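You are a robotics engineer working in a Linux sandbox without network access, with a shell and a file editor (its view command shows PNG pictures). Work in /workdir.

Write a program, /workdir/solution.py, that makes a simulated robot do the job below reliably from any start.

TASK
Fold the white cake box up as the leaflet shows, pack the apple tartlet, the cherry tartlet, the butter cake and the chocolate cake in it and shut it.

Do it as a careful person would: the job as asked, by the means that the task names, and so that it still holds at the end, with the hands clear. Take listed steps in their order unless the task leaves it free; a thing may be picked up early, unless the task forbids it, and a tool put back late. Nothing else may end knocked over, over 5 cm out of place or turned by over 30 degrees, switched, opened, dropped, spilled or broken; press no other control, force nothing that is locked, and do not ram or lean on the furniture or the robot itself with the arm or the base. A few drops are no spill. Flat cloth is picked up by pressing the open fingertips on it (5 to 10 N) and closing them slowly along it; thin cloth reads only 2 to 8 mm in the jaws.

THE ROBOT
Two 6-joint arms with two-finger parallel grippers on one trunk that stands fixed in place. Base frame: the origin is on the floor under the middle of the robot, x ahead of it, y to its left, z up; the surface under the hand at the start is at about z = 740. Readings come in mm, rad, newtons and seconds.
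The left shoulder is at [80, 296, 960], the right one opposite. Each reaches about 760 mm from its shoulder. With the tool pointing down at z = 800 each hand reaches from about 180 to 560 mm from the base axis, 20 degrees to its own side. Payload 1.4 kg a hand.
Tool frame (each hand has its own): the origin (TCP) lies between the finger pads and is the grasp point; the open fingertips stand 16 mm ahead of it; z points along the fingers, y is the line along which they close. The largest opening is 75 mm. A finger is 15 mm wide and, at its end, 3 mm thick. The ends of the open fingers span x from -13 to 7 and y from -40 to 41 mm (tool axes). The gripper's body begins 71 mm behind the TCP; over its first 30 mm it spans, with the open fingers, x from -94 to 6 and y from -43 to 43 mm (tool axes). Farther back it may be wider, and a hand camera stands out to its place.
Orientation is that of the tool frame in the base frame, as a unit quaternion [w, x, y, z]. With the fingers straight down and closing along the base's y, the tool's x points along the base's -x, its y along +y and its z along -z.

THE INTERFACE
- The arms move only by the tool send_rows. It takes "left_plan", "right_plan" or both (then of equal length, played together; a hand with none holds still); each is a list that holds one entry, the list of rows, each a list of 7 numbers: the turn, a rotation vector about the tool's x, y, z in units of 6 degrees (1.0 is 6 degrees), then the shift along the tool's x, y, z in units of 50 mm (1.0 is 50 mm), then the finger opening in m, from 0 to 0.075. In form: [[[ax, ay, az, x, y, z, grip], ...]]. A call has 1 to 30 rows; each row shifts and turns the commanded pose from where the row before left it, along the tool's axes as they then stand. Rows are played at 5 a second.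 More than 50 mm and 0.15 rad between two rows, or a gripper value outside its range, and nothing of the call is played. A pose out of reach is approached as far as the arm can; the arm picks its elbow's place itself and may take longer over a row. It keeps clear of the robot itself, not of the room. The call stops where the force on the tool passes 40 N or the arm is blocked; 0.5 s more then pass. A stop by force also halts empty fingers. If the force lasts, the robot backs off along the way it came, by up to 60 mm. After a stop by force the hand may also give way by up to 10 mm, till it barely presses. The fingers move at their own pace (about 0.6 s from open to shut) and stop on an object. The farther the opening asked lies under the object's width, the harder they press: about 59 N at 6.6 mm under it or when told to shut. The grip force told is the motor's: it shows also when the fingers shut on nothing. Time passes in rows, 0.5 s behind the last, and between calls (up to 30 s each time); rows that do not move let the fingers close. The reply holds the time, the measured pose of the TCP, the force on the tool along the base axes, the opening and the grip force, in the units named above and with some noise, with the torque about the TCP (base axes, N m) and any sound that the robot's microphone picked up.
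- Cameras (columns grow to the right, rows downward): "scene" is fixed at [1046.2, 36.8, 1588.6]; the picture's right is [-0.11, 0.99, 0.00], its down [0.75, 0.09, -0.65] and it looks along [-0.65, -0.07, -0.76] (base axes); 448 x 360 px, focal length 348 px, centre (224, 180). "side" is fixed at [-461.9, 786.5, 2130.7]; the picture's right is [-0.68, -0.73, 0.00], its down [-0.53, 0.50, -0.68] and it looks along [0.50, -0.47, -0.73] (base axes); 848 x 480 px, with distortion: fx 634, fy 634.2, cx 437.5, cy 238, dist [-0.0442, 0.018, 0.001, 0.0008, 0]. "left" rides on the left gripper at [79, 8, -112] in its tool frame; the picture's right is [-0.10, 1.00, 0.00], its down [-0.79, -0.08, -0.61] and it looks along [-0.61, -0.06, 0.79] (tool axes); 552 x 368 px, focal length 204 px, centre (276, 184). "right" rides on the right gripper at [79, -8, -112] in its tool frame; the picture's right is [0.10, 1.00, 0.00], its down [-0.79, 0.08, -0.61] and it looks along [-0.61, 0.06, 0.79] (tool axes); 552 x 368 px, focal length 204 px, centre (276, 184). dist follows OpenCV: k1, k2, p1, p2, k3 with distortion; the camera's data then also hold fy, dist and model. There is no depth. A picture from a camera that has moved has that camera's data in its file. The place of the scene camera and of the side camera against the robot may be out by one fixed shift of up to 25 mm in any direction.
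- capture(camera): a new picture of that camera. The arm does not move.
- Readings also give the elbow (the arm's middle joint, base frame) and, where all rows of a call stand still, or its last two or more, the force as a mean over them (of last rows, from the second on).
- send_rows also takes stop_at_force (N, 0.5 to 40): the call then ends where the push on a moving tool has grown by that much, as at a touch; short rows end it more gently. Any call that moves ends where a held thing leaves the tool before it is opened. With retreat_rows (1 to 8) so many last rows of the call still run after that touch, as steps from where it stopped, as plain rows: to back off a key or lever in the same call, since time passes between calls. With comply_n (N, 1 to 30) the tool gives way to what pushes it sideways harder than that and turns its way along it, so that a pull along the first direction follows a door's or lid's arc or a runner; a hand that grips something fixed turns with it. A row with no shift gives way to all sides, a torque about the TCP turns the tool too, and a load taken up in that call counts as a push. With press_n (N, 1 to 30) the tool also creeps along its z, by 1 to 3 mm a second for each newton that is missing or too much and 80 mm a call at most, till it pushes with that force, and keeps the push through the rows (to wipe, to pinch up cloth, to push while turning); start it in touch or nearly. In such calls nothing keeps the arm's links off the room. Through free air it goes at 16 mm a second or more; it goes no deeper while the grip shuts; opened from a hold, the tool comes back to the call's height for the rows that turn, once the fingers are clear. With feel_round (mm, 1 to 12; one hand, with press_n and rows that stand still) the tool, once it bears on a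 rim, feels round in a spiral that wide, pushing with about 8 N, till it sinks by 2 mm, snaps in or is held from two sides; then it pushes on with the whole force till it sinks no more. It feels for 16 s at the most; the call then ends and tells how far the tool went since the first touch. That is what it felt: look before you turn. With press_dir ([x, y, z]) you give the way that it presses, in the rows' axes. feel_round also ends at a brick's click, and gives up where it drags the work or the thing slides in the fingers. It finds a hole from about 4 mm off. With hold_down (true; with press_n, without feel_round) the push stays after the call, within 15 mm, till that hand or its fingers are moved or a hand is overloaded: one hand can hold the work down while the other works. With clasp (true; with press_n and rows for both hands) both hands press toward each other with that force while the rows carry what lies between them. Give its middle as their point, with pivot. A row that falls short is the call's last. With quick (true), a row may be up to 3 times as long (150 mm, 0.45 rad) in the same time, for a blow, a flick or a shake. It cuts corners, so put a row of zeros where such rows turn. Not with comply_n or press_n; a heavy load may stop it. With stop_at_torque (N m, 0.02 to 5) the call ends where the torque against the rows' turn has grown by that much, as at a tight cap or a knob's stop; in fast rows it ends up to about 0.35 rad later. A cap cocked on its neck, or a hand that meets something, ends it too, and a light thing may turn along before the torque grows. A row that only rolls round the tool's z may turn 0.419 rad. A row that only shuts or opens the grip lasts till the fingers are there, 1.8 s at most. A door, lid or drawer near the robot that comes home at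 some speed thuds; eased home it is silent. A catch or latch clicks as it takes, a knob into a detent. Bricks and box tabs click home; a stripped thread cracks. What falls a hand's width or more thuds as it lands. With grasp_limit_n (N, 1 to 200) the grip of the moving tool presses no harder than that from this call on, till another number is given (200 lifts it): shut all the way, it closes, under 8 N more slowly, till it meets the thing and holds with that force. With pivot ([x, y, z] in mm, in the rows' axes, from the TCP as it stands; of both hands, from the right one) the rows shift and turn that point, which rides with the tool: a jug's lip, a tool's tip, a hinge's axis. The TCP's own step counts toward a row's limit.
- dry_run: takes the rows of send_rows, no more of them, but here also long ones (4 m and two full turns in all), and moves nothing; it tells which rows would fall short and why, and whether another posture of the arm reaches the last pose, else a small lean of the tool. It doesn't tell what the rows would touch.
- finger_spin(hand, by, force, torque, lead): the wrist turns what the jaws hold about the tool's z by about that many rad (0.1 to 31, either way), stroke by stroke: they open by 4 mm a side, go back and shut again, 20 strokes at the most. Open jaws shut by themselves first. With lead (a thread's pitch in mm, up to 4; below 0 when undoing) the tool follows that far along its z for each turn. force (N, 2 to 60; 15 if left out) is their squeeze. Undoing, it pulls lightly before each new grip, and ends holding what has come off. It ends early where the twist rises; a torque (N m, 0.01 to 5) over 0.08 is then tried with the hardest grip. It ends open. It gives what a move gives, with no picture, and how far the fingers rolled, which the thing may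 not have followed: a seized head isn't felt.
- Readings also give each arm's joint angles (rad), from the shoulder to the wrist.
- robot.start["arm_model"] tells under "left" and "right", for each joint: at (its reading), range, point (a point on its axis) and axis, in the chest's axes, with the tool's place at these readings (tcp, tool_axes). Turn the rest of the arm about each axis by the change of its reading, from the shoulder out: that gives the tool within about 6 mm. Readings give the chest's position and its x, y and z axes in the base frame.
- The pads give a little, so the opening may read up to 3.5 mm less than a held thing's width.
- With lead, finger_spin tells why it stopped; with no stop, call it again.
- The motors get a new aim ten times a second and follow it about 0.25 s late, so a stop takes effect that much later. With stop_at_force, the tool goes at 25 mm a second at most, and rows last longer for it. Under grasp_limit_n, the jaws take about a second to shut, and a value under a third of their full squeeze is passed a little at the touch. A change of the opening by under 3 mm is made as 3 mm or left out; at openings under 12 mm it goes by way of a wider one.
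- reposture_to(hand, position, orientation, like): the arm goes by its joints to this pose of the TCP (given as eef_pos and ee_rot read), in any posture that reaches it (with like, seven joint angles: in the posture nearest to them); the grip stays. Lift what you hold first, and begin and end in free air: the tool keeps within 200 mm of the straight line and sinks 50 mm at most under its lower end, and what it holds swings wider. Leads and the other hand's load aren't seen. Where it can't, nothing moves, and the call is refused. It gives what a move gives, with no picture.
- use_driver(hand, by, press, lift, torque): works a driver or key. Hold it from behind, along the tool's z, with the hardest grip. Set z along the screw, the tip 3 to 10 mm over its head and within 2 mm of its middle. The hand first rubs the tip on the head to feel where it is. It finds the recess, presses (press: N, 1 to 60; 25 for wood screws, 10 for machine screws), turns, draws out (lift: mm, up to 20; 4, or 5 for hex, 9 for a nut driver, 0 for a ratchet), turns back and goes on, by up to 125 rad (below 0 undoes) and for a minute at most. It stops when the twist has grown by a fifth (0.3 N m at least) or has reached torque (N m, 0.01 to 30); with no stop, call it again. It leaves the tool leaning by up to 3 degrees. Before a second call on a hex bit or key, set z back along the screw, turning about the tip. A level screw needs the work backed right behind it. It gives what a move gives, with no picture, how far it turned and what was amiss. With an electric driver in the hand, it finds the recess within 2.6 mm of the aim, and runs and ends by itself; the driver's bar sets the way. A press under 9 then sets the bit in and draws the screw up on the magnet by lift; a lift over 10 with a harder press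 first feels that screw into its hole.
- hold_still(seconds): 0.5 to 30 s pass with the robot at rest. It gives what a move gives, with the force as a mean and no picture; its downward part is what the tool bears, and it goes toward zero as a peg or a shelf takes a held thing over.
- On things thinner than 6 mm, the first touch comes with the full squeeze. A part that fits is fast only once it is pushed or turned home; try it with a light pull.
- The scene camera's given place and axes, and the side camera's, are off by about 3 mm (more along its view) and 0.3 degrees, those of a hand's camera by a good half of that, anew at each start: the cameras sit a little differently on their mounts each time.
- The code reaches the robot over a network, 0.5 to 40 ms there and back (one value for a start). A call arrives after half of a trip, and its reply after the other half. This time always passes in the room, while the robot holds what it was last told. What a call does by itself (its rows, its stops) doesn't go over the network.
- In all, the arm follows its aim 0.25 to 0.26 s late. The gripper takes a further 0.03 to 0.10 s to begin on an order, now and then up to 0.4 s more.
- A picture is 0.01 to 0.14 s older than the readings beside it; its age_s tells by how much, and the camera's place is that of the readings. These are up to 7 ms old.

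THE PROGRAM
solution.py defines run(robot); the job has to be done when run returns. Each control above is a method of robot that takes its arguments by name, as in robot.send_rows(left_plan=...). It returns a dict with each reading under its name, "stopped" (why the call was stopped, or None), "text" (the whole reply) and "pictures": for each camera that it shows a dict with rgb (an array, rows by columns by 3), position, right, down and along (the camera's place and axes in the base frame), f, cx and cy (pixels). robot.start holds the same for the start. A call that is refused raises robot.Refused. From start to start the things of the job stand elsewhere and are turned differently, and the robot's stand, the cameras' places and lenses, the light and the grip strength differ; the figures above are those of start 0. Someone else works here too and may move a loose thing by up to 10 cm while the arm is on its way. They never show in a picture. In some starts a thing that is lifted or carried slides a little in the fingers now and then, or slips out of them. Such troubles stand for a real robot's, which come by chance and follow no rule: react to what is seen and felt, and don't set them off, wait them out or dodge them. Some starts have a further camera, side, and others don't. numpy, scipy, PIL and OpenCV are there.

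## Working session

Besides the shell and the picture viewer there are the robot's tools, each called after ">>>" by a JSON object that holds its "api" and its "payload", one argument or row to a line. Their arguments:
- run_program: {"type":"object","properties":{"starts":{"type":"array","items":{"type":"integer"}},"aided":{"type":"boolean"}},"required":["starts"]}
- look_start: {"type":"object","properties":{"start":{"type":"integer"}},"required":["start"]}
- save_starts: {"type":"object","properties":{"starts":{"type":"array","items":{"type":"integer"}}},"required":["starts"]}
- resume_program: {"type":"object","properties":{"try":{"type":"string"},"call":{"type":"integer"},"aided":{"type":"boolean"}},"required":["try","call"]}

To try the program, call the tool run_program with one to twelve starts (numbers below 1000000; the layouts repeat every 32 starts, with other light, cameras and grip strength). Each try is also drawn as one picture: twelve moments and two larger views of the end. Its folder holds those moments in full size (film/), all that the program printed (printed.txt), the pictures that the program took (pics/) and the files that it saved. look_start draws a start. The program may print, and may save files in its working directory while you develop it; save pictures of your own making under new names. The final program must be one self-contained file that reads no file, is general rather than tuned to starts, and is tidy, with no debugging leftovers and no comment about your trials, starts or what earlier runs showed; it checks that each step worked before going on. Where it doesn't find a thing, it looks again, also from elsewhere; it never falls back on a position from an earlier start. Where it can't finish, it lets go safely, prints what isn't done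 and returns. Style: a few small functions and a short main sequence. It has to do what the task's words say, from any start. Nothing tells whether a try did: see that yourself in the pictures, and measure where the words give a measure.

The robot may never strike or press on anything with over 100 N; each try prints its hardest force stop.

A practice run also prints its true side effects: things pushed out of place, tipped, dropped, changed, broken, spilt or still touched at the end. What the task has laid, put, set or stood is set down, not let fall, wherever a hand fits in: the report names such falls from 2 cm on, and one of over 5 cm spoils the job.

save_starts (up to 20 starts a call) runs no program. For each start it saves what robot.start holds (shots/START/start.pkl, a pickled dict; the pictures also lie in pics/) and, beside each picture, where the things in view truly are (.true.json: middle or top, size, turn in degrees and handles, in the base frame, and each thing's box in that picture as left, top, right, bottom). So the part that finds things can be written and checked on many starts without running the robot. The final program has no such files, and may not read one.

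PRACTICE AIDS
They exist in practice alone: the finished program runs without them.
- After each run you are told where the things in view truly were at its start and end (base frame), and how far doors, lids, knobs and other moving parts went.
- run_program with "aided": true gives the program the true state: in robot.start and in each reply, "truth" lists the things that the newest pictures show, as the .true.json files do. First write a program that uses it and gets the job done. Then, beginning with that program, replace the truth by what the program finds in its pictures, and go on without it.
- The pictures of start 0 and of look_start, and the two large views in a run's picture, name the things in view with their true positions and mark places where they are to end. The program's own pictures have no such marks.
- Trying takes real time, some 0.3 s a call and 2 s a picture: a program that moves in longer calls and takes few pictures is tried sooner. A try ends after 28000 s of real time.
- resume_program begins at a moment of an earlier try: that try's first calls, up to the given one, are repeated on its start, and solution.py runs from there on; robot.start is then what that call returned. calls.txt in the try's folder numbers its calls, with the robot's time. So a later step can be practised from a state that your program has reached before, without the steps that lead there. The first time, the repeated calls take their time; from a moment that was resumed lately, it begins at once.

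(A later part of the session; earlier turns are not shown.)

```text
truly, at the end (base frame, mm): white cake box middle [453.0, 3.0, 741.0], turned 0.0 degrees; apple tartlet middle [419.0, 32.0, 752.0], turned 149.0 degrees; white cake box inside top [453.0, 5.0, 743.0], turned 0.0 degrees; butter cake middle [492.0, 34.0, 752.0], turned -127.0 degrees; chocolate cake middle [487.0, -32.0, 752.0], turned -73.0 degrees; tartlet board middle [368.0, 401.0, 744.0], turned -156.0 degrees; cake board middle [488.0, -323.0, 744.0], turned 102.0 degrees; white cake box left front ear middle [395.0, -67.0, 765.0], turned to 89.6 degrees (shut 90.0, open 0.0); white cake box left back ear middle [394.0, 75.0, 765.0], turned to 89.4 degrees (shut 90.0, open 0.0); white cake box wall top middle [453.0, -68.0, 789.0], turned to 90.2 degrees (shut 90.0, open 0.0); white cake box front wall middle [453.0, -71.0, 765.0], turned to 89.4 degrees (shut 90.0, open 0.0); white cake box inner wall middle [453.0, -65.0, 765.0], turned to 90.2 degrees (shut 90.0, open 0.0); white cake box back wall middle [454.0, 78.0, 765.0], turned to 87.5 degrees (shut 90.0, open 0.0); white cake box lid flap middle [453.0, -60.0, 767.0], turned to 84.9 degrees (shut 90.0, open 0.0); white cake box right front ear middle [510.0, -68.0, 765.0], turned to 89.6 degrees (shut 90.0, open 0.0); white cake box left side middle [366.0, 4.0, 765.0], turned to 89.3 degrees (shut 90.0, open 0.0)
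truly, parts that move: white cake box right front ear turns from 90 (shut) to 0 (open) degrees: -0 at the start, -19.4 to 156 on the way, 89.6 at the end; white cake box right side turns from 90 (shut) to 0 (open) degrees: 0 at the start, 0 to 145 on the way, 89.5 at the end; white cake box front wall turns from 90 (shut) to 0 (open) degrees: -0 at the start, -8.5 to 92.4 on the way, 89.4 at the end; white cake box wall top turns from 90 (shut) to 0 (open) degrees: -0 at the start, -0.2 to 97.4 on the way, 90.2 at the end; white cake box inner wall turns from 90 (shut) to 0 (open) degrees: 0 at the start, 0 to 108.6 on the way, 90.2 at the end; white cake box lid flap turns from 90 (shut) to 0 (open) degrees: 0 at the start, -3 to 119 on the way, 84.9 at the end; white cake box right back ear turns from 90 (shut) to 0 (open) degrees: 0 at the start, -24.7 to 155.4 on the way, 89.4 at the end; white cake box back wall turns from 90 (shut) to 0 (open) degrees: -0 at the start, -5.3 to 90.6 on the way, 87.5 at the end

start 5155: the program ran to its end; ended at 1431 s after 685 calls; force stops 0; side effects: none; picture: runs/097_start5155/film.png
truly, at the start (base frame, mm): white cake box middle [408.0, -87.0, 741.0], turned -67.0 degrees; apple tartlet middle [370.0, 294.0, 757.0], turned 154.0 degrees; white cake box inside top [409.0, -86.0, 743.0], turned -67.0 degrees; cherry tartlet middle [333.0, 216.0, 757.0], turned -166.0 degrees; butter cake middle [507.0, -286.0, 757.0], turned -68.0 degrees; chocolate cake middle [554.0, -359.0, 757.0], turned -28.0 degrees; white cake box left side middle [365.0, 15.0, 741.0], turned to 0.0 degrees (shut 90.0, open 0.0); tartlet board middle [352.0, 255.0, 744.0], turned 154.0 degrees; white cake box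 left front ear middle [273.0, -24.0, 741.0], turned to -0.0 degrees (shut 90.0, open 0.0); white cake box left back ear middle [455.0, 52.0, 741.0], turned to 0.0 degrees (shut 90.0, open 0.0); white cake box left lid wing middle [548.0, 79.0, 741.0], turned to 0.0 degrees (shut 90.0, open 0.0); white cake box front wall middle [318.0, -125.0, 741.0], turned to -0.0 degrees (shut 90.0, open 0.0); white cake box back wall middle [498.0, -49.0, 741.0], turned to -0.0 degrees (shut 90.0, open 0.0); white cake box wall top middle [293.0, -135.0, 741.0], turned to -0.0 degrees (shut 90.0, open 0.0); white cake box inner wall middle [268.0, -145.0, 741.0], turned to 0.0 degrees (shut 90.0, open 0.0); white cake box lid middle [583.0, -14.0, 741.0], turned to 0.0 degrees (shut 90.0, open 0.0)
truly, at the end (base frame, mm): white cake box middle [462.0, 6.0, 741.0], turned -1.0 degrees; apple tartlet middle [429.0, 34.0, 752.0], turned 82.0 degrees; white cake box inside top [463.0, 8.0, 743.0], turned -1.0 degrees; cherry tartlet middle [425.0, -29.0, 752.0], turned -129.0 degrees; butter cake middle [498.0, 37.0, 752.0], turned -8.0 degrees; chocolate cake middle [494.0, -23.0, 752.0], turned 69.0 degrees; tartlet board middle [352.0, 255.0, 744.0], turned 154.0 degrees; cake board middle [531.0, -323.0, 744.0], turned -148.0 degrees; white cake box left back ear middle [403.0, 78.0, 765.0], turned to 89.4 degrees (shut 90.0, open 0.0); white cake box left front ear middle [404.0, -64.0, 765.0], turned to 89.6 degrees (shut 90.0, open 0.0); white cake box back wall middle [463.0, 81.0, 765.0], turned to 87.4 degrees (shut 90.0, open 0.0); white cake box wall top middle [462.0, -65.0, 789.0], turned to 89.7 degrees (shut 90.0, open 0.0); white cake box front wall middle [462.0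, -68.0, 765.0], turned to 89.4 degrees (shut 90.0, open 0.0); white cake box inner wall middle [462.0, -61.0, 765.0], turned to 89.9 degrees (shut 90.0, open 0.0); white cake box lid flap middle [462.0, -57.0, 766.0], turned to 85.3 degrees (shut 90.0, open 0.0); white cake box left lid wing middle [380.0, 12.0, 769.0], turned to 87.7 degrees (shut 90.0, open 0.0)
truly, parts that move: white cake box left side turns from 90 (shut) to 0 (open) degrees: 0 at the start, 0 to 146.5 on the way, 89.4 at the end; white cake box left front ear turns from 90 (shut) to 0 (open) degrees: -0 at the start, -27.9 to 148.3 on the way, 89.6 at the end; white cake box left back ear turns from 90 (shut) to 0 (open) degrees: 0 at the start, -27.9 to 156 on the way, 89.4 at the end; white cake box left lid wing turns from 90 (shut) to 0 (open) degrees: 0 at the start, 0 to 153.5 on the way, 87.7 at the end; white cake box front wall turns from 90 (shut) to 0 (open) degrees: -0 at the start, -1.9 to 90.7 on the way, 89.4 at the end; white cake box back wall turns from 90 (shut) to 0 (open) degrees: -0 at the start, -1.3 to 90.6 on the way, 87.4 at the end; white cake box wall top turns from 90 (shut) to 0 (open) degrees: -0 at the start, -0 to 97.6 on the way, 89.7 at the end; white cake box inner wall turns from 90 (shut) to 0 (open) degrees: 0 at the start, 0 to 108.5 on the way, 89.9 at the end

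start 5164: the program ran to its end; ended at 1476 s after 701 calls; force stops 0; side effects: none; picture: runs/097_start5164/film.png
truly, at the start (base frame, mm): white cake box middle [447.0, -102.0, 741.0], turned -57.0 degrees; apple tartlet middle [442.0, 166.0, 757.0], turned 64.0 degrees; white cake box inside top [449.0, -101.0, 743.0], turned -57.0 degrees; cherry tartlet middle [365.0, 204.0, 757.0], turned 104.0 degrees; butter cake middle [332.0, -412.0, 757.0], turned -16.0 degrees; chocolate cake middle [418.0, -421.0, 757.0], turned 24.0 degrees; white cake box left front ear middle [304.0, -64.0, 741.0], turned to -0.0 degrees (shut 90.0, open 0.0); white cake box left side middle [387.0, -9.0, 741.0], turned to 0.0 degrees (shut 90.0, open 0.0); cake board middle [375.0, -416.0, 744.0], turned -96.0 degrees; white cake box left back ear middle [469.0, 44.0, 741.0], turned to 0.0 degrees (shut 90.0, open 0.0); white cake box front wall middle [365.0, -155.0, 741.0], turned to -0.0 degrees (shut 90.0, open 0.0); tartlet board middle [403.0, 185.0, 744.0], turned 64.0 degrees; white cake box wall top middle [343.0, -169.0, 741.0], turned to -0.0 degrees (shut 90.0, open 0.0); white cake box inner wall middle [321.0, -184.0, 741.0], turned to 0.0 degrees (shut 90.0, open 0.0); white cake box back wall middle [529.0, -48.0, 741.0], turned to -0.0 degrees (shut 90.0, open 0.0); white cake box left lid wing middle [555.0, 87.0, 741.0], turned to 0.0 degrees (shut 90.0, open 0.0)
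truly, at the end (base frame, mm): white cake box middle [405.0, 1.0, 741.0], turned -171.0 degrees; apple tartlet middle [445.0, -16.0, 752.0], turned 41.0 degrees; white cake box inside top [405.0, -1.0, 743.0], turned -171.0 degrees; cherry tartlet middle [366.0, 27.0, 752.0], turned 80.0 degrees; butter cake middle [376.0, -35.0, 752.0], turned 137.0 degrees; chocolate cake middle [438.0, 35.0, 752.0], turned 136.0 degrees; cake board middle [375.0, -417.0, 744.0], turned -96.0 degrees; tartlet board middle [403.0, 185.0, 744.0], turned 64.0 degrees; white cake box wall top middle [394.0, 71.0, 789.0], turned to 89.8 degrees (shut 90.0, open 0.0); white cake box right back ear middle [357.0, -78.0, 765.0], turned to 89.4 degrees (shut 90.0, open 0.0); white cake box right front ear middle [338.0, 62.0, 765.0], turned to 89.6 degrees (shut 90.0, open 0.0); white cake box front wall middle [394.0, 75.0, 765.0], turned to 89.4 degrees (shut 90.0, open 0.0); white cake box inner wall middle [395.0, 68.0, 765.0], turned to 90.6 degrees (shut 90.0, open 0.0); white cake box lid flap middle [395.0, 64.0, 767.0], turned to 84.9 degrees (shut 90.0, open 0.0); white cake box back wall middle [417.0, -73.0, 765.0], turned to 87.5 degrees (shut 90.0, open 0.0); white cake box left front ear middle [451.0, 80.0, 765.0], turned to 89.6 degrees (shut 90.0, open 0.0)
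truly, parts that move: white cake box left front ear turns from 90 (shut) to 0 (open) degrees: -0 at the start, -27.7 to 149.8 on the way, 89.6 at the end; white cake box left side turns from 90 (shut) to 0 (open) degrees: 0 at the start, 0 to 146.1 on the way, 89.3 at the end; white cake box left back ear turns from 90 (shut) to 0 (open) degrees: 0 at the start, -27.7 to 155.9 on the way, 89.4 at the end; white cake box front wall turns from 90 (shut) to 0 (open) degrees: -0 at the start, -1.9 to 90.7 on the way, 89.4 at the end; white cake box wall top turns from 90 (shut) to 0 (open) degrees: -0 at the start, -0.2 to 98.1 on the way, 89.8 at the end; white cake box inner wall turns from 90 (shut) to 0 (open) degrees: 0 at the start, 0 to 108.5 on the way, 90.6 at the end; white cake box back wall turns from 90 (shut) to 0 (open) degrees: -0 at the start, -11.5 to 90.6 on the way, 87.5 at the end; white cake box left lid wing turns from 90 (shut) to 0 (open) degrees: 0 at the start, 0 to 153 on the way, 90 at the end

start 5173: the program ran to its end; ended at 1487 s after 708 calls; force stops 0; side effects: none; picture: runs/097_start5173/film.png
truly, at the start (base frame, mm): white cake box middle [520.0, 147.0, 741.0], turned 79.0 degrees; apple tartlet middle [630.0, 418.0, 757.0], turned 76.0 degrees; white cake box inside top [518.0, 147.0, 743.0], turned 79.0 degrees; cherry tartlet middle [547.0, 439.0, 757.0], turned 116.0 degrees; butter cake middle [438.0, -338.0, 757.0], turned 60.0 degrees; chocolate cake middle [468.0, -258.0, 757.0], turned 100.0 degrees; white cake box left back ear middle [403.0, 58.0, 741.0], turned to 0.0 degrees (shut 90.0, open 0.0); white cake box left lid wing middle [311.0, 87.0, 741.0], turned to 0.0 degrees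 (shut 90.0, open 0.0); white cake box left side middle [498.0, 39.0, 741.0], turned to 0.0 degrees (shut 90.0, open 0.0); cake board middle [453.0, -298.0, 744.0], turned -20.0 degrees; white cake box lid middle [333.0, 184.0, 741.0], turned to 0.0 degrees (shut 90.0, open 0.0); white cake box back wall middle [424.0, 166.0, 741.0], turned to -0.0 degrees (shut 90.0, open 0.0); white cake box left front ear middle [596.0, 19.0, 741.0], turned to -0.0 degrees (shut 90.0, open 0.0); white cake box lid flap middle [247.0, 201.0, 741.0], turned to -0.0 degrees (shut 90.0, open 0.0); white cake box right lid wing middle [350.0, 282.0, 741.0], turned to 0.0 degrees (shut 90.0, open 0.0); tartlet board middle [588.0, 429.0, 744.0], turned 76.0 degrees
truly, at the end (base frame, mm): white cake box middle [458.0, 3.0, 741.0], turned 0.0 degrees; apple tartlet middle [491.0, -27.0, 752.0], turned 149.0 degrees; white cake box inside top [458.0, 5.0, 743.0], turned 0.0 degrees; cherry tartlet middle [422.0, 35.0, 752.0], turned 177.0 degrees; butter cake middle [426.0, -28.0, 752.0], turned 134.0 degrees; chocolate cake middle [491.0, 33.0, 752.0], turned 157.0 degrees; cake board middle [453.0, -298.0, 744.0], turned -20.0 degrees; tartlet board middle [589.0, 429.0, 744.0], turned 76.0 degrees; white cake box left front ear middle [401.0, -68.0, 765.0], turned to 89.6 degrees (shut 90.0, open 0.0); white cake box left back ear middle [398.0, 74.0, 765.0], turned to 89.4 degrees (shut 90.0, open 0.0); white cake box wall top middle [458.0, -68.0, 789.0], turned to 89.7 degrees (shut 90.0, open 0.0); white cake box front wall middle [458.0, -71.0, 765.0], turned to 89.4 degrees (shut 90.0, open 0.0); white cake box back wall middle [458.0, 78.0, 765.0], turned to 87.5 degrees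 (shut 90.0, open 0.0); white cake box inner wall middle [458.0, -64.0, 765.0], turned to 90.0 degrees (shut 90.0, open 0.0); white cake box lid flap middle [458.0, -60.0, 767.0], turned to 85.6 degrees (shut 90.0, open 0.0); white cake box right front ear middle [516.0, -68.0, 765.0], turned to 89.6 degrees (shut 90.0, open 0.0)
truly, parts that move: white cake box left back ear turns from 90 (shut) to 0 (open) degrees: 0 at the start, -21.8 to 154.6 on the way, 89.4 at the end; white cake box left lid wing turns from 90 (shut) to 0 (open) degrees: 0 at the start, 0 to 159.1 on the way, 93.9 at the end; white cake box left side turns from 90 (shut) to 0 (open) degrees: 0 at the start, 0 to 144 on the way, 89.4 at the end; white cake box lid turns from 90 (shut) to 0 (open) degrees: 0 at the start, -1.5 to 93.5 on the way, 93.5 at the end; white cake box back wall turns from 90 (shut) to 0 (open) degrees: -0 at the start, -11 to 90.5 on the way, 87.5 at the end; white cake box left front ear turns from 90 (shut) to 0 (open) degrees: -0 at the start, -21.8 to 150.9 on the way, 89.6 at the end; white cake box lid flap turns from 90 (shut) to 0 (open) degrees: -0 at the start, -3.3 to 121.6 on the way, 85.6 at the end; white cake box right lid wing turns from 90 (shut) to 0 (open) degrees: 0 at the start, 0 to 163.4 on the way, 96.2 at the end

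start 5182: the program ran to its end; ended at 1594 s after 746 calls; force stops 0; side effects: none; picture: runs/097_start5182/film.png
truly, at the start (base frame, mm): white cake box middle [414.0, 112.0, 741.0], turned -81.0 degrees; apple tartlet middle [442.0, 429.0, 757.0], turned 135.0 degrees; white cake box inside top [416.0, 112.0, 743.0], turned -81.0 degrees; cherry tartlet middle [382.0, 368.0, 757.0], turned 175.0 degrees; butter cake middle [428.0, -178.0, 757.0], turned 52.0 degrees; chocolate cake middle [468.0, -102.0, 757.0], turned 92.0 degrees; white cake box right front ear middle [333.0, -13.0, 741.0], turned to -0.0 degrees (shut 90.0, open 0.0); white cake box inner wall middle [265.0, 87.0, 741.0], turned to 0.0 degrees (shut 90.0, open 0.0); white cake box wall top middle [291.0, 92.0, 741.0], turned to -0.0 degrees (shut 90.0, open 0.0); white cake box front wall middle [318.0, 96.0, 741.0], turned to -0.0 degrees (shut 90.0, open 0.0); white cake box left front ear middle [298.0, 204.0, 741.0], turned to -0.0 degrees (shut 90.0, open 0.0); white cake box right side middle [432.0, 3.0, 741.0], turned to 0.0 degrees (shut 90.0, open 0.0); white cake box left side middle [397.0, 221.0, 741.0], turned to 0.0 degrees (shut 90.0, open 0.0); cake board middle [448.0, -140.0, 744.0], turned -28.0 degrees; white cake box left back ear middle [493.0, 236.0, 741.0], turned to 0.0 degrees (shut 90.0, open 0.0); tartlet board middle [412.0, 398.0, 744.0], turned 135.0 degrees
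truly, at the end (base frame, mm): white cake box middle [389.0, 69.0, 741.0], turned -2.0 degrees; apple tartlet middle [351.0, 103.0, 752.0], turned 74.0 degrees; cherry tartlet middle [349.0, 45.0, 752.0], turned 67.0 degrees; butter cake middle [423.0, 94.0, 752.0], turned 60.0 degrees; chocolate cake middle [423.0, 37.0, 752.0], turned 150.0 degrees; tartlet board middle [412.0, 398.0, 744.0], turned 135.0 degrees; white cake box left back ear middle [332.0, 142.0, 765.0], turned to 89.4 degrees (shut 90.0, open 0.0); white cake box back wall middle [392.0, 144.0, 765.0], turned to 87.5 degrees (shut 90.0, open 0.0); white cake box left lid wing middle [307.0, 77.0, 767.0], turned to 87.8 degrees (shut 90.0, open 0.0); white cake box left side middle [303.0, 72.0, 765.0], turned to 89.7 degrees (shut 90.0, open 0.0); white cake box lid middle [390.0, 76.0, 785.0], turned to 95.2 degrees (shut 90.0, open 0.0); cake board middle [448.0, -140.0, 744.0], turned -28.0 degrees; white cake box right side middle [476.0, 66.0, 765.0], turned to 90.1 degrees (shut 90.0, open 0.0); white cake box left front ear middle [329.0, 1.0, 765.0], turned to 89.6 degrees (shut 90.0, open 0.0); white cake box wall top middle [387.0, -2.0, 789.0], turned to 89.6 degrees (shut 90.0, open 0.0); white cake box lid flap middle [387.0, 6.0, 763.0], turned to 83.7 degrees (shut 90.0, open 0.0)
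truly, parts that move: white cake box right front ear turns from 90 (shut) to 0 (open) degrees: -0 at the start, -59.8 to 154.7 on the way, 89.6 at the end; white cake box inner wall turns from 90 (shut) to 0 (open) degrees: 0 at the start, 0 to 108.5 on the way, 90.1 at the end; white cake box wall top turns from 90 (shut) to 0 (open) degrees: -0 at the start, -0.2 to 97.7 on the way, 89.6 at the end; white cake box front wall turns from 90 (shut) to 0 (open) degrees: -0 at the start, -0.3 to 91.1 on the way, 89.4 at the end; white cake box left front ear turns from 90 (shut) to 0 (open) degrees: -0 at the start, -11.6 to 151.7 on the way, 89.6 at the end; white cake box right side turns from 90 (shut) to 0 (open) degrees: 0 at the start, 0 to 155.2 on the way, 90.1 at the end; white cake box left side turns from 90 (shut) to 0 (open) degrees: 0 at the start, 0 to 140.1 on the way, 89.7 at the end; white cake box left back ear turns from 90 (shut) to 0 (open) degrees: 0 at the start, -11.6 to 156.3 on the way, 89.4 at the end
Letting go and looking again: the box is not as expected

start 5191: the program ran to its end; ended at 1340 s after 652 calls; force stops 0; side effects: none; picture: runs/097_start5191/film.png
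truly, at the start (base frame, mm): white cake box middle [457.0, -94.0, 741.0], turned -99.0 degrees; apple tartlet middle [342.0, 184.0, 757.0], turned -53.0 degrees; white cake box inside top [458.0, -94.0, 743.0], turned -99.0 degrees; cherry tartlet middle [410.0, 236.0, 757.0], turned -13.0 degrees; butter cake middle [451.0, -289.0, 757.0], turned -174.0 degrees; chocolate cake middle [368.0, -312.0, 757.0], turned -134.0 degrees; white cake box right front ear middle [340.0, -186.0, 741.0], turned to -0.0 degrees (shut 90.0, open 0.0); white cake box right side middle [439.0, -202.0, 741.0], turned to 0.0 degrees (shut 90.0, open 0.0); white cake box front wall middle [360.0, -78.0, 741.0], turned to -0.0 degrees (shut 90.0, open 0.0); white cake box wall top middle [334.0, -73.0, 741.0], turned to -0.0 degrees (shut 90.0, open 0.0); cake board middle [410.0, -300.0, 744.0], turned 106.0 degrees; white cake box inner wall middle [307.0, -69.0, 741.0], turned to 0.0 degrees (shut 90.0, open 0.0); white cake box right back ear middle [534.0, -218.0, 741.0], turned to 0.0 degrees (shut 90.0, open 0.0); white cake box back wall middle [553.0, -110.0, 741.0], turned to -0.0 degrees (shut 90.0, open 0.0); white cake box left front ear middle [376.0, 31.0, 741.0], turned to -0.0 degrees (shut 90.0, open 0.0); tartlet board middle [376.0, 210.0, 744.0], turned -53.0 degrees
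truly, at the end (base frame, mm): white cake box middle [454.0, -5.0, 741.0], turned 0.0 degrees; apple tartlet middle [422.0, 27.0, 752.0], turned 3.0 degrees; white cake box inside top [454.0, -4.0, 743.0], turned 0.0 degrees; cherry tartlet middle [420.0, -32.0, 752.0], turned 8.0 degrees; butter cake middle [487.0, 25.0, 752.0], turned -127.0 degrees; chocolate cake middle [489.0, -36.0, 752.0], turned -25.0 degrees; cake board middle [410.0, -300.0, 744.0], turned 106.0 degrees; tartlet board middle [376.0, 210.0, 744.0], turned -53.0 degrees; white cake box left front ear middle [396.0, -76.0, 765.0], turned to 89.6 degrees (shut 90.0, open 0.0); white cake box left back ear middle [394.0, 66.0, 765.0], turned to 89.4 degrees (shut 90.0, open 0.0); white cake box wall top middle [454.0, -76.0, 789.0], turned to 90.5 degrees (shut 90.0, open 0.0); white cake box front wall middle [454.0, -80.0, 765.0], turned to 89.4 degrees (shut 90.0, open 0.0); white cake box inner wall middle [454.0, -73.0, 765.0], turned to 90.0 degrees (shut 90.0, open 0.0); white cake box back wall middle [454.0, 70.0, 765.0], turned to 87.4 degrees (shut 90.0, open 0.0); white cake box lid flap middle [454.0, -69.0, 767.0], turned to 84.5 degrees (shut 90.0, open 0.0); white cake box right front ear middle [511.0, -76.0, 765.0], turned to 89.6 degrees (shut 90.0, open 0.0)
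truly, parts that move: white cake box right front ear turns from 90 (shut) to 0 (open) degrees: -0 at the start, -52 to 150.3 on the way, 89.6 at the end; white cake box right side turns from 90 (shut) to 0 (open) degrees: 0 at the start, 0 to 154.5 on the way, 89.4 at the end; white cake box front wall turns from 90 (shut) to 0 (open) degrees: -0 at the start, -1.3 to 90.6 on the way, 89.4 at the end; white cake box wall top turns from 90 (shut) to 0 (open) degrees: -0 at the start, -0.2 to 97.6 on the way, 90.5 at the end; white cake box inner wall turns from 90 (shut) to 0 (open) degrees: 0 at the start, 0 to 111.4 on the way, 90 at the end; white cake box right back ear turns from 90 (shut) to 0 (open) degrees: 0 at the start, -58.4 to 150.9 on the way, 89.4 at the end; white cake box back wall turns from 90 (shut) to 0 (open) degrees: -0 at the start, -1.4 to 90.5 on the way, 87.4 at the end; white cake box left front ear turns from 90 (shut) to 0 (open) degrees: -0 at the start, -68.2 to 144.6 on the way, 89.6 at the end

start 5200: the program ran to its end; ended at 1426 s after 694 calls; force stops 0; side effects: none; picture: runs/097_start5200/film.png
truly, at the start (base frame, mm): white cake box middle [411.0, -59.0, 741.0], turned -57.0 degrees; apple tartlet middle [329.0, 325.0, 757.0], turned -151.0 degrees; white cake box inside top [412.0, -58.0, 743.0], turned -57.0 degrees; cherry tartlet middle [371.0, 250.0, 757.0], turned -111.0 degrees; butter cake middle [403.0, -383.0, 757.0], turned 173.0 degrees; chocolate cake middle [317.0, -388.0, 757.0], turned -147.0 degrees; white cake box left side middle [350.0, 33.0, 741.0], turned to 0.0 degrees (shut 90.0, open 0.0); white cake box left back ear middle [432.0, 86.0, 741.0], turned to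 0.0 degrees (shut 90.0, open 0.0); white cake box left front ear middle [267.0, -22.0, 741.0], turned to -0.0 degrees (shut 90.0, open 0.0); tartlet board middle [350.0, 287.0, 744.0], turned -151.0 degrees; white cake box inner wall middle [284.0, -142.0, 741.0], turned to 0.0 degrees (shut 90.0, open 0.0); white cake box wall top middle [307.0, -127.0, 741.0], turned to -0.0 degrees (shut 90.0, open 0.0); white cake box front wall middle [329.0, -112.0, 741.0], turned to -0.0 degrees (shut 90.0, open 0.0); white cake box left lid wing middle [518.0, 131.0, 741.0], turned to 0.0 degrees (shut 90.0, open 0.0); white cake box right front ear middle [387.0, -206.0, 741.0], turned to -0.0 degrees (shut 90.0, open 0.0); white cake box back wall middle [493.0, -5.0, 741.0], turned to -0.0 degrees (shut 90.0, open 0.0)
truly, at the end (base frame, mm): white cake box middle [465.0, -5.0, 741.0], turned -1.0 degrees; apple tartlet middle [427.0, 24.0, 752.0], turned -141.0 degrees; white cake box inside top [465.0, -3.0, 743.0], turned -1.0 degrees; cherry tartlet middle [426.0, -34.0, 752.0], turned -18.0 degrees; butter cake middle [499.0, 26.0, 752.0], turned -125.0 degrees; chocolate cake middle [497.0, -35.0, 752.0], turned -52.0 degrees; cake board middle [360.0, -385.0, 744.0], turned 93.0 degrees; tartlet board middle [350.0, 287.0, 744.0], turned -151.0 degrees; white cake box left front ear middle [406.0, -75.0, 765.0], turned to 89.6 degrees (shut 90.0, open 0.0); white cake box left back ear middle [405.0, 67.0, 765.0], turned to 89.4 degrees (shut 90.0, open 0.0); white cake box wall top middle [464.0, -76.0, 789.0], turned to 89.9 degrees (shut 90.0, open 0.0); leaflet middle [671.0, -405.0, 873.0], turned -95.0 degrees; white cake box front wall middle [464.0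, -79.0, 765.0], turned to 89.4 degrees (shut 90.0, open 0.0); white cake box back wall middle [466.0, 70.0, 765.0], turned to 87.5 degrees (shut 90.0, open 0.0); white cake box inner wall middle [464.0, -72.0, 765.0], turned to 90.6 degrees (shut 90.0, open 0.0); white cake box lid flap middle [464.0, -68.0, 767.0], turned to 84.6 degrees (shut 90.0, open 0.0)
truly, parts that move: white cake box left side turns from 90 (shut) to 0 (open) degrees: 0 at the start, 0 to 143.1 on the way, 89.4 at the end; white cake box left back ear turns from 90 (shut) to 0 (open) degrees: 0 at the start, -19.3 to 155.7 on the way, 89.4 at the end; white cake box left front ear turns from 90 (shut) to 0 (open) degrees: -0 at the start, -19.3 to 153.4 on the way, 89.6 at the end; white cake box inner wall turns from 90 (shut) to 0 (open) degrees: 0 at the start, 0 to 110.1 on the way, 90.6 at the end; white cake box wall top turns from 90 (shut) to 0 (open) degrees: -0 at the start, -0.1 to 98 on the way, 89.9 at the end; white cake box front wall turns from 90 (shut) to 0 (open) degrees: -0 at the start, -1.1 to 90.9 on the way, 89.4 at the end; white cake box left lid wing turns from 90 (shut) to 0 (open) degrees: 0 at the start, 0 to 151.3 on the way, 87.7 at the end; white cake box right front ear turns from 90 (shut) to 0 (open) degrees: -0 at the start, -27.9 to 154.3 on the way, 89.6 at the end
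```

```bash
cd /workdir; tools/R 097; for d in runs/097_*; do echo $d; grep -a "PEEK.*\(rolled\|upright [0-9]\|drawn\|squeezed\|standing\)" $d/log.txt | cut -c1-230; done
```

```text
5101 steps 21 moves 5 stops 0 short 0 [114 tuck right front ear: only 61.9] [151 tuck right back ear: only 61.9] [249 tip_forward front: only 9.5] [401 pry left wing: only 4.3] | 
5110 steps 19 moves 9 stops 0 short 0 [023 pry right side: only -0.2] [209 tuck right back ear: only 61.9] | 
5119 steps 19 moves 8 stops 0 short 0 [086 bend left side: only 40.6] [144 tuck right front ear: only 61.9] | 
5128 steps 17 moves 5 stops 0 short 1  | 
5137 steps 20 moves 6 stops 0 short 0 [023 pry right side: only -0.4] [138 tuck right front ear: only 61.9] [175 tuck right back ear: only 61.9] | 
5146 steps 19 moves 6 stops 0 short 0 [289 pry right wing: only 3.4] [319 pry right wing: only 4.4] | 
5155 steps 20 moves 5 stops 0 short 0 [023 pry right side: only -0.7] [132 tuck right front ear: only 61.9] [172 tuck right back ear: only 61.9] | 
5164 steps 20 moves 4 stops 0 short 0 [024 pry right side: only 3.8] [139 tuck right front ear: only 61.9] [178 tuck right back ear: only 61.9] | 
5173 steps 20 moves 6 stops 0 short 0 [132 tuck right front ear: only 61.9] [172 tuck right back ear: only 61.9] [345 pry right wing: only 4.1] | 
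5182 steps 20 moves 9 stops 0 short 0 [138 tuck right back ear: only 61.9] [602 shut lid: only 80.0] [702 shut lid: only 79.2] [725 shut lid: the box is not as expected] | Letting go and looking again: the box is not as expected .. Letting go and looking again: the box is not as expected
5191 steps 17 moves 7 stops 0 short 0  | 
5200 steps 20 moves 5 stops 0 short 0 [024 pry right side: only 3.0] [135 tuck right front ear: only 61.9] [172 tuck right back ear: only 61.9] | 
runs/097_start5101
runs/097_start5110
runs/097_start5119
runs/097_start5128
runs/097_start5137
runs/097_start5146
runs/097_start5155
runs/097_start5164
runs/097_start5173
runs/097_start5182
runs/097_start5191
runs/097_start5200
```

```bash
cd /workdir; cat src/dbg.py | head -130
```

```text
import pickle
np.set_printoptions(precision=1, suppress=True, linewidth=190)
def log(*a):
    print(*[round(float(v), 1) if isinstance(v, (float, np.floating)) else v for v in a], file=open('log.txt', 'a'))
NAMES = {'front wall': 'front', 'wall top': 'top', 'inner wall': 'inner', 'back wall': 'back', 'lid flap': 'flap', 'right lid wing': 'right wing', 'left lid wing': 'left wing'}
def true_angles(tr):
    return {NAMES.get(t['name'][15:], t['name'][15:]): t['now'] for t in tr or [] if 'now' in t}
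def true_box(tr):
    for t in tr or []:
        if t['name'] == 'white cake box': return np.array([*t['centre'], t['yaw'], t['tilt']])
def short(k): return ''.join(w[0] for w in k.split()) + ('' if ' ' in k else k[1:3])
def brief(a):
    return ' '.join(short(k) + f'={v:.1f}' for k, v in sorted(a.items()) if abs(v) > 1.6)
def record(rig, view, C, S, free, fit):
    n = rig.robot.calls
    pickle.dump(dict(pic=view.pic, C=C, S=S, free=free, angles=dict(rig.angles), truth=rig.truth, place=rig.place.copy(), pose=view.pose), open(f'look{n:03d}.pkl', 'wb'))
    ta = true_angles(rig.truth)
    log(f'  look{n}', *getattr(view, 'stats', ()), *((fit[0], ' '.join(f"{short(k)}:{fit[2][k]:.0f}~{fit[3][k]:.0f}/{ta.get(k, 0):.0f}" for k in free if free[k] > 2.4 or abs(fit[2][k] - ta.get(k, fit[2][k])) > 4), 'BELIED' * int(view.belies(nudge(C, fit[0]), fit[2]))) if fit else ['none']))
def truth_now(rig, cam):
    rig.truth = rig.robot.capture(camera=cam).get('truth')
def peek(rig, tag, arm, cam=None):
    truth_now(rig, cam or arm.name); B = inv(rig.box)
    if tag.startswith('roll '):
        a = true_angles(rig.truth); P = apply(arm.true(), TIP + np.outer((1, -1), (arm.width / 2 + 2) * Y)); P = P[np.argsort(-apply(B, P)[:, 1])]
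        return log('  ', tag, [round(a.get(n, 0)) for n in CHAIN], 'on wall', (apply(inv(panel_poses(rig.box, a)['inner']), P[0]) + (0, 171.5, 1.5))[1:], 'off', (apply(B @ arm.true(), TIP) - apply(B @ arm.true(arm.aim), TIP))[1:], 'F', (B[:3, :3] @ arm.force)[1:])
    a, c = apply(B @ arm.true(), TIP), apply(B @ arm.true(arm.aim), TIP)
    log(f' {rig.robot.calls}', tag, 'off', a - c, np.degrees(rotvec((B @ arm.true())[:3, :3] @ (B @ arm.true(arm.aim))[:3, :3].T)), 'F', B[:3, :3] @ arm.force, 'w', arm.width, rig.reply[arm.name + '_grip_force'], 'oF', B[:3, :3] @ rig.other(arm).force,
        '|', true_box(rig.truth), brief(true_angles(rig.truth)), *rig.robot.heard); rig.robot.heard.clear()
def save(rig, name):
    d = {k: v for k, v in rig.__dict__.items() if k not in ('robot', 'reply', 'view', 'last', 'eyes')}
    d['arms'] = [a.__dict__ for a in rig.arms]; d['holder'] = rig.holder and rig.holder.name
    d['calls'] = rig.robot.calls
    pickle.dump(d, open(name + '.pkl', 'wb'))
    log('SAVED', name, 'at call', rig.robot.calls)
class Count:
    def __init__(self, robot, n=0):
        self.r, self.calls, self.start, self.Refused = robot, n, robot.start, robot.Refused
        self.heard = []
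    def __getattr__(self, k):
        def f(**kw):
            self.calls += 1
            r = getattr(self.r, k)(**kw)
            self.heard += [f'{key}={v}' for key, v in r.items() if not key.startswith(('left', 'right', 'chest')) and key not in ('t', 'text', 'pictures', 'truth', 'stops so far', 'stopped') and v and not key.startswith('stopped')]
            return r
        return f
def load(robot, f):
    d = pickle.load(open('/workdir/runs/' + f + '.pkl', 'rb'))
    rig = Rig.__new__(Rig)
    rig.__dict__.update(d)
    rig.robot = robot and Count(robot, d['calls'])
    rig.arms = []
    for a in d['arms']:
        arm = Arm.__new__(Arm); arm.load = NO_LOAD; arm.white = np.zeros(3); arm.__dict__.update(a); rig.arms.append(arm)
    rig.holder = {a.name: a for a in rig.arms}.get(d['holder'])
    rig.__dict__.setdefault('tall', []); rig.__dict__.setdefault('low', list(d.get('things', {}).values())); rig.__dict__.setdefault('table', None)
    for k, v in dict(doubt={}, tries=0, lost=False).items(): rig.__dict__.setdefault(k, v)
    start = pickle.load(open('/workdir/shots/0/start.pkl', 'rb')); rig.eyes = {}
    for arm in rig.arms:
        arm.__dict__.setdefault('beyond', arm.aim); rig.eyes[arm] = rig.view(Arm(start, arm.name), start)
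    rig.reply = robot and robot.start; rig.__dict__.setdefault('force', 0)
    return rig
def true_things(rig, start):
    import json, glob
    th = {t['name']: t for f in glob.glob(f'/workdir/shots/{start % 32}/pics/*.true.json') for t in json.load(open(f))['things']}
    rig.place = np.array([*th['white cake box']['centre'][:2], th['white cake box']['yaw']])
    for pair in (('apple tartlet', 'cherry tartlet'), ('butter cake', 'chocolate cake')):
        a, b = (np.array(th[n]['centre'][:2]) for n in pair)
        rig.low.append(block(on_table(*(a + b) / 2, np.degrees(np.arctan2(*(b - a)[::-1]))), (-88, -48, 0), (88, 48, 28)))
def cheat(rig, cam='scene'):
    truth_now(rig, cam); a = true_angles(rig.truth); rig.angles.update(a); log('  cheat', true_box(rig.truth), brief(a))

def begin(robot):
    """A rig placed by the true positions of the layout that the start's truth matches."""
    import json, glob
    rig = Rig(Count(robot))
    tb = true_box(robot.start['truth'])
    def dist(n):
        for f in glob.glob(f'/workdir/shots/{n}/pics/*.true.json'):
            b = true_box(json.load(open(f))['things'])
            if b is not None: return np.abs(b - tb).sum()
    rig.layout = min(range(32), key=dist)
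    true_things(rig, rig.layout)
    return rig
def why(rig, option, others=()):
    arm, out = option[0], {}
    for i, (T, width, scene, *_) in enumerate(option[2]):
        q = arm.joints(T); fingers, hand, links, hull = arm.balls(q, width, T); body = np.r_[hand, links]; things = [*STAND, *rig.tall, *rig.low]
        sl = np.degrees(np.r_[np.minimum(q - arm.range[:, 0], arm.range[:, 1] - q), q[2] - 0.45])
        parts = {f'J{sl.argmin() + 1}': 2.5 * sl.min(), 'body-things': room(body, [TOP, *things]) - 5, 'body-box': room(body, scene[0]) - 5, 'fing-things': room(fingers, things) - 3, 'fing-box': 4 * room(fingers, scene[1]),
                 'fing-table': 4 * (min(fingers[:, 2] - fingers[:, 3]) - TABLE + 7), 'self': apart(body[:len(HAND)], body[len(HAND) + 4:]) + 10, 'stand': room(hull, STAND) - 10}
        if len(others): parts.update({'other': apart(hull, others) - 15})
        for k, v in parts.items():
            if v < out.get(k, (20,))[0]: out[k] = round(v), i
    return out
def whynot(rig, options, others=(), n=6):
    rows = [(o, why(rig, o, others)) for o in options]
    rows.sort(key=lambda r: -min([v[0] for v in r[1].values()], default=20))
    for o, w in rows[:n]: print(o[0].name, round(o[1], 1), w)
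    return [r[0] for r in rows]
def note_views(rig, views):
    pickle.dump(dict(views=[(v.pic, v.pose) for v in views], place=rig.place, angles=rig.angles), open(f'views{rig.robot.calls:03d}.pkl', 'wb'))
    log('survey', rig.place, true_box(rig.truth), 'low', len(rig.low), 'tall', len(rig.tall))
def true_cakes(rig):
    B = inv(on_table(*true_box(rig.truth)[[0, 1, 3]])) if true_box(rig.truth) is not None else np.eye(4)
    return [(t['name'][:4], apply(B, t['centre']).round(), t.get('tilt')) for t in rig.truth or [] if t['name'].endswith(('tartlet', 'cake'))]
def note_cake(rig, view, top):
    pickle.dump(dict(pic=view.pic, pose=view.pose, truth=rig.truth, top=top), open(f'cake{rig.robot.calls:03d}.pkl', 'wb'))

def harmless(f):
    def g(*a, **k):
        try: return f(*a, **k)
        except Exception as e: log('DEBUG ERROR', f.__name__, repr(e))
    return g
record, peek, save, note_views, true_cakes, note_cake = map(harmless, (record, peek, save, note_views, true_cakes, note_cake))

def work(rig, steps):
    left = list(itertools.dropwhile(lambda step: achieve(rig, step), steps))
    with contextlib.suppress(Trouble):
        rig.clear()
    for action, part, _ in left:
        print('Not done:', action.__name__.replace('_', ' '), part)
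```

```bash
cd /workdir; for d in runs/097_*; do echo $d; grep -a " \(rolled\|upright [0-9.]*\|drawn [0-9.]*\|squeezed\|standing [0-9]\) off" $d/log.txt | sed 's/oF.*|//; s/l[bf]e=[^ ]*//g; s/r[bf]e=[^ ]*//g; s/ [lr]s=[^ ]*//g' | cut -c1-190; done
```

```text
runs/097_start5101
 333 rolled off [ 3.6 -6.1 -3.3] [-0.8 -0.7  0.3] F [-0.9  5.2  4. ] w 55.5 2.8  [418.   3. 741. -51.   0.] fro=87.0 inn=33.1     top=92.3
 335 upright 28.9 off [ 2.8 -0.  -3.3] [ 0.3 -0.1 -0. ] F [-0.4 -5.1  2.3] w 35.7 2.2  [418.   3. 741. -51.   0.] fro=90.5 inn=24.9     top=96.0
 341 squeezed off [ 4.1  2.3 -0.4] [ 0.7 -1.   0.4] F [ 0.1  0.9 -1.4] w 8.7 34.1  [418.   3. 741. -51.   0.] fro=90.0 inn=109.8     top=70.3
 365 standing 2 off [ 2.3 -3.  -0.2] [-0.4 -0.3  0.3] F [ 0.6  0.6 -0.5] w 24.0 0.0  [417.   4. 742. -50.   0.] fro=89.5 inn=99.1     top=79.9
runs/097_start5110
 360 rolled off [ 2.3 -3.7 -0.4] [-0.5 -0.9 -0. ] F [-0.7  3.5  6.8] w 55.0 2.2  [389. -20. 741. -41.   0.] fro=87.4 inn=19.3     top=97.6
 362 upright 31.6 off [-0.5  1.3 -2.3] [0.1 0.2 0. ] F [-0.4 -5.6  3.6] w 34.8 3.6  [389. -20. 741. -41.   0.] fro=87.8 inn=20.8     top=97.9
 368 squeezed off [ 0.5  3.3 -1.2] [ 0.6 -0.4 -0.1] F [-0.6  0.5 -1.5] w 8.6 37.5  [389. -20. 741. -41.   0.] fro=89.9 inn=108.8     top=71.4
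 389 standing 2 off [ 0.3  0.6 -0.8] [-0.2 -0.2  0.3] F [-0.4 -0.7 -1.3] w 23.9 0.0  [384. -24. 742. -40.   0.] fro=89.5 inn=98.5     top=80.5
runs/097_start5119
 345 rolled off [-1.4 -6.2  2.3] [-0.5 -0.4  0.6] F [-0.   2.4  9. ] w 55.0 2.7  [ 427.   83.  741. -139.    0.] fro=86.1 inn=20.8     top=90.9
 347 upright 35.1 off [-0.1  0.5  0.6] [ 1.1 -0.8  0.4] F [ 0.9 -5.7  6.7] w 37.8 2.6  [ 427.   83.  741. -139.    0.] fro=86.6 inn=21.1     top=90.6
 351 drawn 19.9 off [-0.9  3.  -2.5] [ 0.8 -0.3  0.3] F [-0.7 -2.3  6. ] w 18.1 20.9  [ 427.   83.  741. -140.    0.] fro=88.8 inn=61.2     top=97.2
 356 squeezed off [-0.4  2.3 -0.2] [ 0.5 -0.3 -0.3] F [ 0.3  0.3 -0.1] w 8.5 39.4  [ 428.   82.  741. -140.    0.] fro=89.9 inn=107.6     top=72.7
 377 standing 2 off [-1.2 -3.9 -2.8] [-0.4 -0.2 -0.1] F [ 0.3  0.3 -1. ] w 24.2 0.2  [ 424.   88.  742. -139.    0.] fro=89.5 inn=98.8     top=80.2
runs/097_start5128
 262 rolled off [ 2.5 -3.2  1.6] [-0.3 -0.6 -0.4] F [0.5 4.7 8.4] w 54.9 2.7  [418.  -2. 741. -51.   0.] fro=81.8 inn=16.0     top=91.9
 264 upright 32.9 off [-0.4 -0.9 -0.9] [-0.2  0.3 -0.3] F [-0.4 -6.8  3.8] w 35.7 4.6  [418.  -2. 741. -51.   0.] fro=90.6 inn=19.7     top=89.3
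 270 squeezed off [ 0.6 -0.2  2.3] [-0.3 -0.3 -0.1] F [-0.4  0.2  0.3] w 8.7 35.2  [419.  -2. 741. -51.   0.] fro=89.9 inn=107.8     top=72.5
 291 standing 2 off [ 1.2  0.2 -0.7] [-0.4 -0.4  0.1] F [-0.3  0.6 -1.7] w 24.0 0.1  [421.  -1. 742. -51.   0.] fro=89.5 inn=99.0     top=80.0
runs/097_start5137
 329 rolled off [ 4.8 -3.8 -0.1] [-1.  -0.5  0.2] F [-0.1  3.5  6.3] w 54.9 2.4  [417.  -1. 741. -50.   0.] fro=86.3 inn=19.3     top=93.8
 331 upright 34.2 off [ 4.7  1.1 -1.6] [-0.1 -0.5  0. ] F [-0.  -5.3  4.1] w 37.1 1.8  [417.  -1. 741. -50.   0.] fro=90.5 inn=13.1     top=95.8
 337 squeezed off [ 5.5  3.2 -0.5] [ 0.1 -0.8 -0.1] F [1.1 0.8 0.3] w 8.5 37.7  [418.   0. 741. -50.   0.] fro=90.0 inn=110.5     top=69.6
 352 standing 2 off [ 3.9  0.5 -2.5] [-0.6 -1.   0. ] F [ 0.8  0.  -1.1] w 24.2 0.0  [416.   1. 742. -49.   0.] fro=89.5 inn=99.2     top=79.8
runs/097_start5146
 257 rolled off [ 2.6 -6.   1.7] [-0.4 -0.3  0.5] F [-0.5  2.6 10.2] w 55.2 2.4  [ 392.   36.  741. -149.    0.] fro=86.1 inn=22.6     top=90.8
 259 upright 35.2 off [ 1.9 -2.   1.1] [ 0.5 -0.7  0.2] F [ 1.2 -6.7  4.1] w 36.5 10.2  [ 392.   36.  741. -149.    0.] fro=86.4 inn=23.6     top=90.5
 263 drawn 17.8 off [ 2.5  1.5 -4.5] [0.4 0.3 0.1] F [-0.8 -2.   5.2] w 19.7 24.4  [ 392.   36.  741. -149.    0.] fro=89.6 inn=59.7     top=97.4
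 268 squeezed off [ 3.1 -0.1  0.1] [ 0.3 -0.2  0.1] F [0.4 0.6 0.2] w 8.6 33.9  [ 393.   36.  741. -149.    0.] fro=90.0 inn=107.9     top=72.3
 280 standing 2 off [ 3.  -2.8 -0.6] [-0.3 -0.5 -0.1] F [-0.6  0.6 -0.3] w 24.2 0.1  [ 389.   39.  742. -149.    0.] fro=89.5 inn=99.2     top=79.7
runs/097_start5155
 317 rolled off [-0.8 -5.3 -1.3] [-1.2  0.1 -0.6] F [0.1 4.2 6.7] w 54.9 2.7  [405. -50. 741. -40.   0.] fro=86.9 inn=24.9     top=93.5
 319 upright 30.9 off [-2.1 -1.8 -2.7] [-0.4  0.8 -0.6] F [ 0.  -4.5  5.5] w 35.5 5.7  [405. -50. 741. -40.   0.] fro=87.1 inn=27.2     top=93.3
 325 squeezed off [ 0.5 -0.1  0.1] [-0.2  0.  -0.4] F [-0.1 -0.3 -0.9] w 8.9 21.0  [406. -49. 741. -40.   0.] fro=90.1 inn=108.5     top=71.7
 343 standing 2 off [ 1.2 -1.2 -0.8] [-0.6 -0.1 -0.1] F [-0.1  0.1 -0.4] w 23.9 0.0  [407. -49. 742. -40.   0.] fro=89.5 inn=99.2     top=79.8
runs/097_start5164
 328 rolled off [ 2.9 -3.9  0.5] [-0.5 -1.4 -0. ] F [0.4 3.3 6.4] w 55.3 2.4  [422. -57. 741. -61.   0.] fro=86.1 inn=22.7     top=92.6
 330 upright 32.6 off [1.5 1.  0.3] [ 0.4 -0.5 -0. ] F [ 0.7 -5.6  2.5] w 36.1 2.1  [422. -57. 741. -61.   0.] fro=90.5 inn=19.0     top=94.1
 336 squeezed off [1.4 2.2 4.9] [ 0.3 -0.8  0.3] F [ 0.9 -0.5  1.6] w 8.4 57.8  [423. -57. 741. -61.   0.] fro=89.9 inn=108.0     top=72.3
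 351 standing 2 off [ 0.8 -1.7  0.7] [-0.4 -0.8  0.3] F [-0.5  0.2 -0.7] w 24.1 0.1  [417. -57. 742. -61.   0.] fro=89.5 inn=98.3     top=80.7
runs/097_start5173
 316 rolled off [ 1.5 -4.5 -0.4] [-0.4 -0.5  0.2] F [-0.2  4.5  5. ] w 55.6 2.5  [419.  -6. 741. -50.   0.] fro=87.5 inn=19.6     top=97.8
 318 upright 33.0 off [ 2.8 -2.5 -2.6] [-0.3 -0.4 -0.2] F [-0.1 -6.8  4.9] w 34.7 4.8  [419.  -6. 741. -50.   0.] fro=87.8 inn=22.0     top=97.9
 324 squeezed off [1.3 1.6 1.6] [ 0.4 -0.1 -0.1] F [ 0.2 -0.3  0.2] w 8.7 35.7  [420.  -5. 741. -50.   0.] fro=90.0 inn=109.2     top=71.0
 336 standing 2 off [ 1.4 -1.8 -0.3] [-0.1 -0.4  0.1] F [ 0.4 -0.  -1.1] w 23.5 0.0  [418.  -8. 742. -49.   0.] fro=89.5 inn=98.7     top=80.3
runs/097_start5182
 311 rolled off [ 2.5 -5.2 -0.4] [-0.9 -1.2  0.1] F [-1.2  4.4  5.1] w 54.8 2.8  [388.  42. 741. -41.   0.] fro=85.5 inn=29.7     top=89.9
 313 upright 27.5 off [ 2.6  0.1 -4.5] [ 0.1 -0.8  0.3] F [ 0.8 -5.7  3.1] w 35.1 3.5  [388.  42. 741. -41.   0.] fro=87.8 inn=26.1     top=97.4
 319 squeezed off [ 3.7  2.5 -1.4] [ 0.4 -1.3  0.3] F [ 0.4  1.1 -2.8] w 8.9 18.6  [388.  42. 741. -41.   0.] fro=89.9 inn=108.2     top=72.0
 333 standing 2 off [ 3.  -0.8 -1.7] [-0.4 -1.   0.4] F [-0.5 -0.6 -0.5] w 24.1 0.1  [387.  41. 742. -41.   0.] fro=89.5 inn=99.4     top=79.6
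runs/097_start5191
 272 rolled off [ 0.4 -3.9  1. ] [-0.3 -0.1 -0.1] F [1.  3.6 7. ] w 55.7 2.6  [409.  -2. 741. -51.   0.] fro=83.5 inn=27.0     top=88.3
 274 upright 26.7 off [ 1.3 -0.8 -5.4] [-0.2  0.2 -0.2] F [ 0.9 -4.4  3.5] w 35.4 3.3  [409.  -1. 741. -51.   0.] fro=87.9 inn=26.6     top=97.4
 280 squeezed off [ 2.3  1.1 -2.2] [ 0.2 -0.5  0.2] F [ 0.3 -0.4  0.4] w 8.3 50.6  [409.  -1. 741. -51.   0.] fro=90.2 inn=110.9     top=69.2
 298 standing 2 off [ 1.3  0.1 -2.1] [-0.3 -0.1  0.2] F [ 1.2  1.3 -1.4] w 23.5 0.1  [410.   0. 741. -51.   0.] fro=89.5 inn=98.2     top=80.8
runs/097_start5200
 319 rolled off [ 0.5 -4.3  0.6] [-0.3 -0.2 -0.2] F [0.5 2.8 7.8] w 55.4 2.4  [426.  -6. 741. -51.   0.] fro=83.5 inn=14.7     top=92.9
 321 upright 33.8 off [ 1.7 -0.6 -2.1] [ 0.  -0.1 -0.3] F [ 0.1 -5.2  3. ] w 37.1 3.2  [426.  -6. 741. -51.   0.] fro=89.3 inn=11.4     top=96.2
 327 squeezed off [ 2.2  1.3 -2.2] [ 0.3 -1.1 -0.2] F [ 1.  -0.3 -0.5] w 8.6 38.1  [427.  -6. 741. -51.   0.] fro=90.0 inn=109.8     top=70.4
 351 standing 2 off [ 1.1 -2.5 -2.7] [-0.4 -0.7  0. ] F [-0.3  0.1 -0.9] w 24.0 0.1  [424.  -6. 742. -50.   0.] fro=89.5 inn=98.7     top=80.3
```

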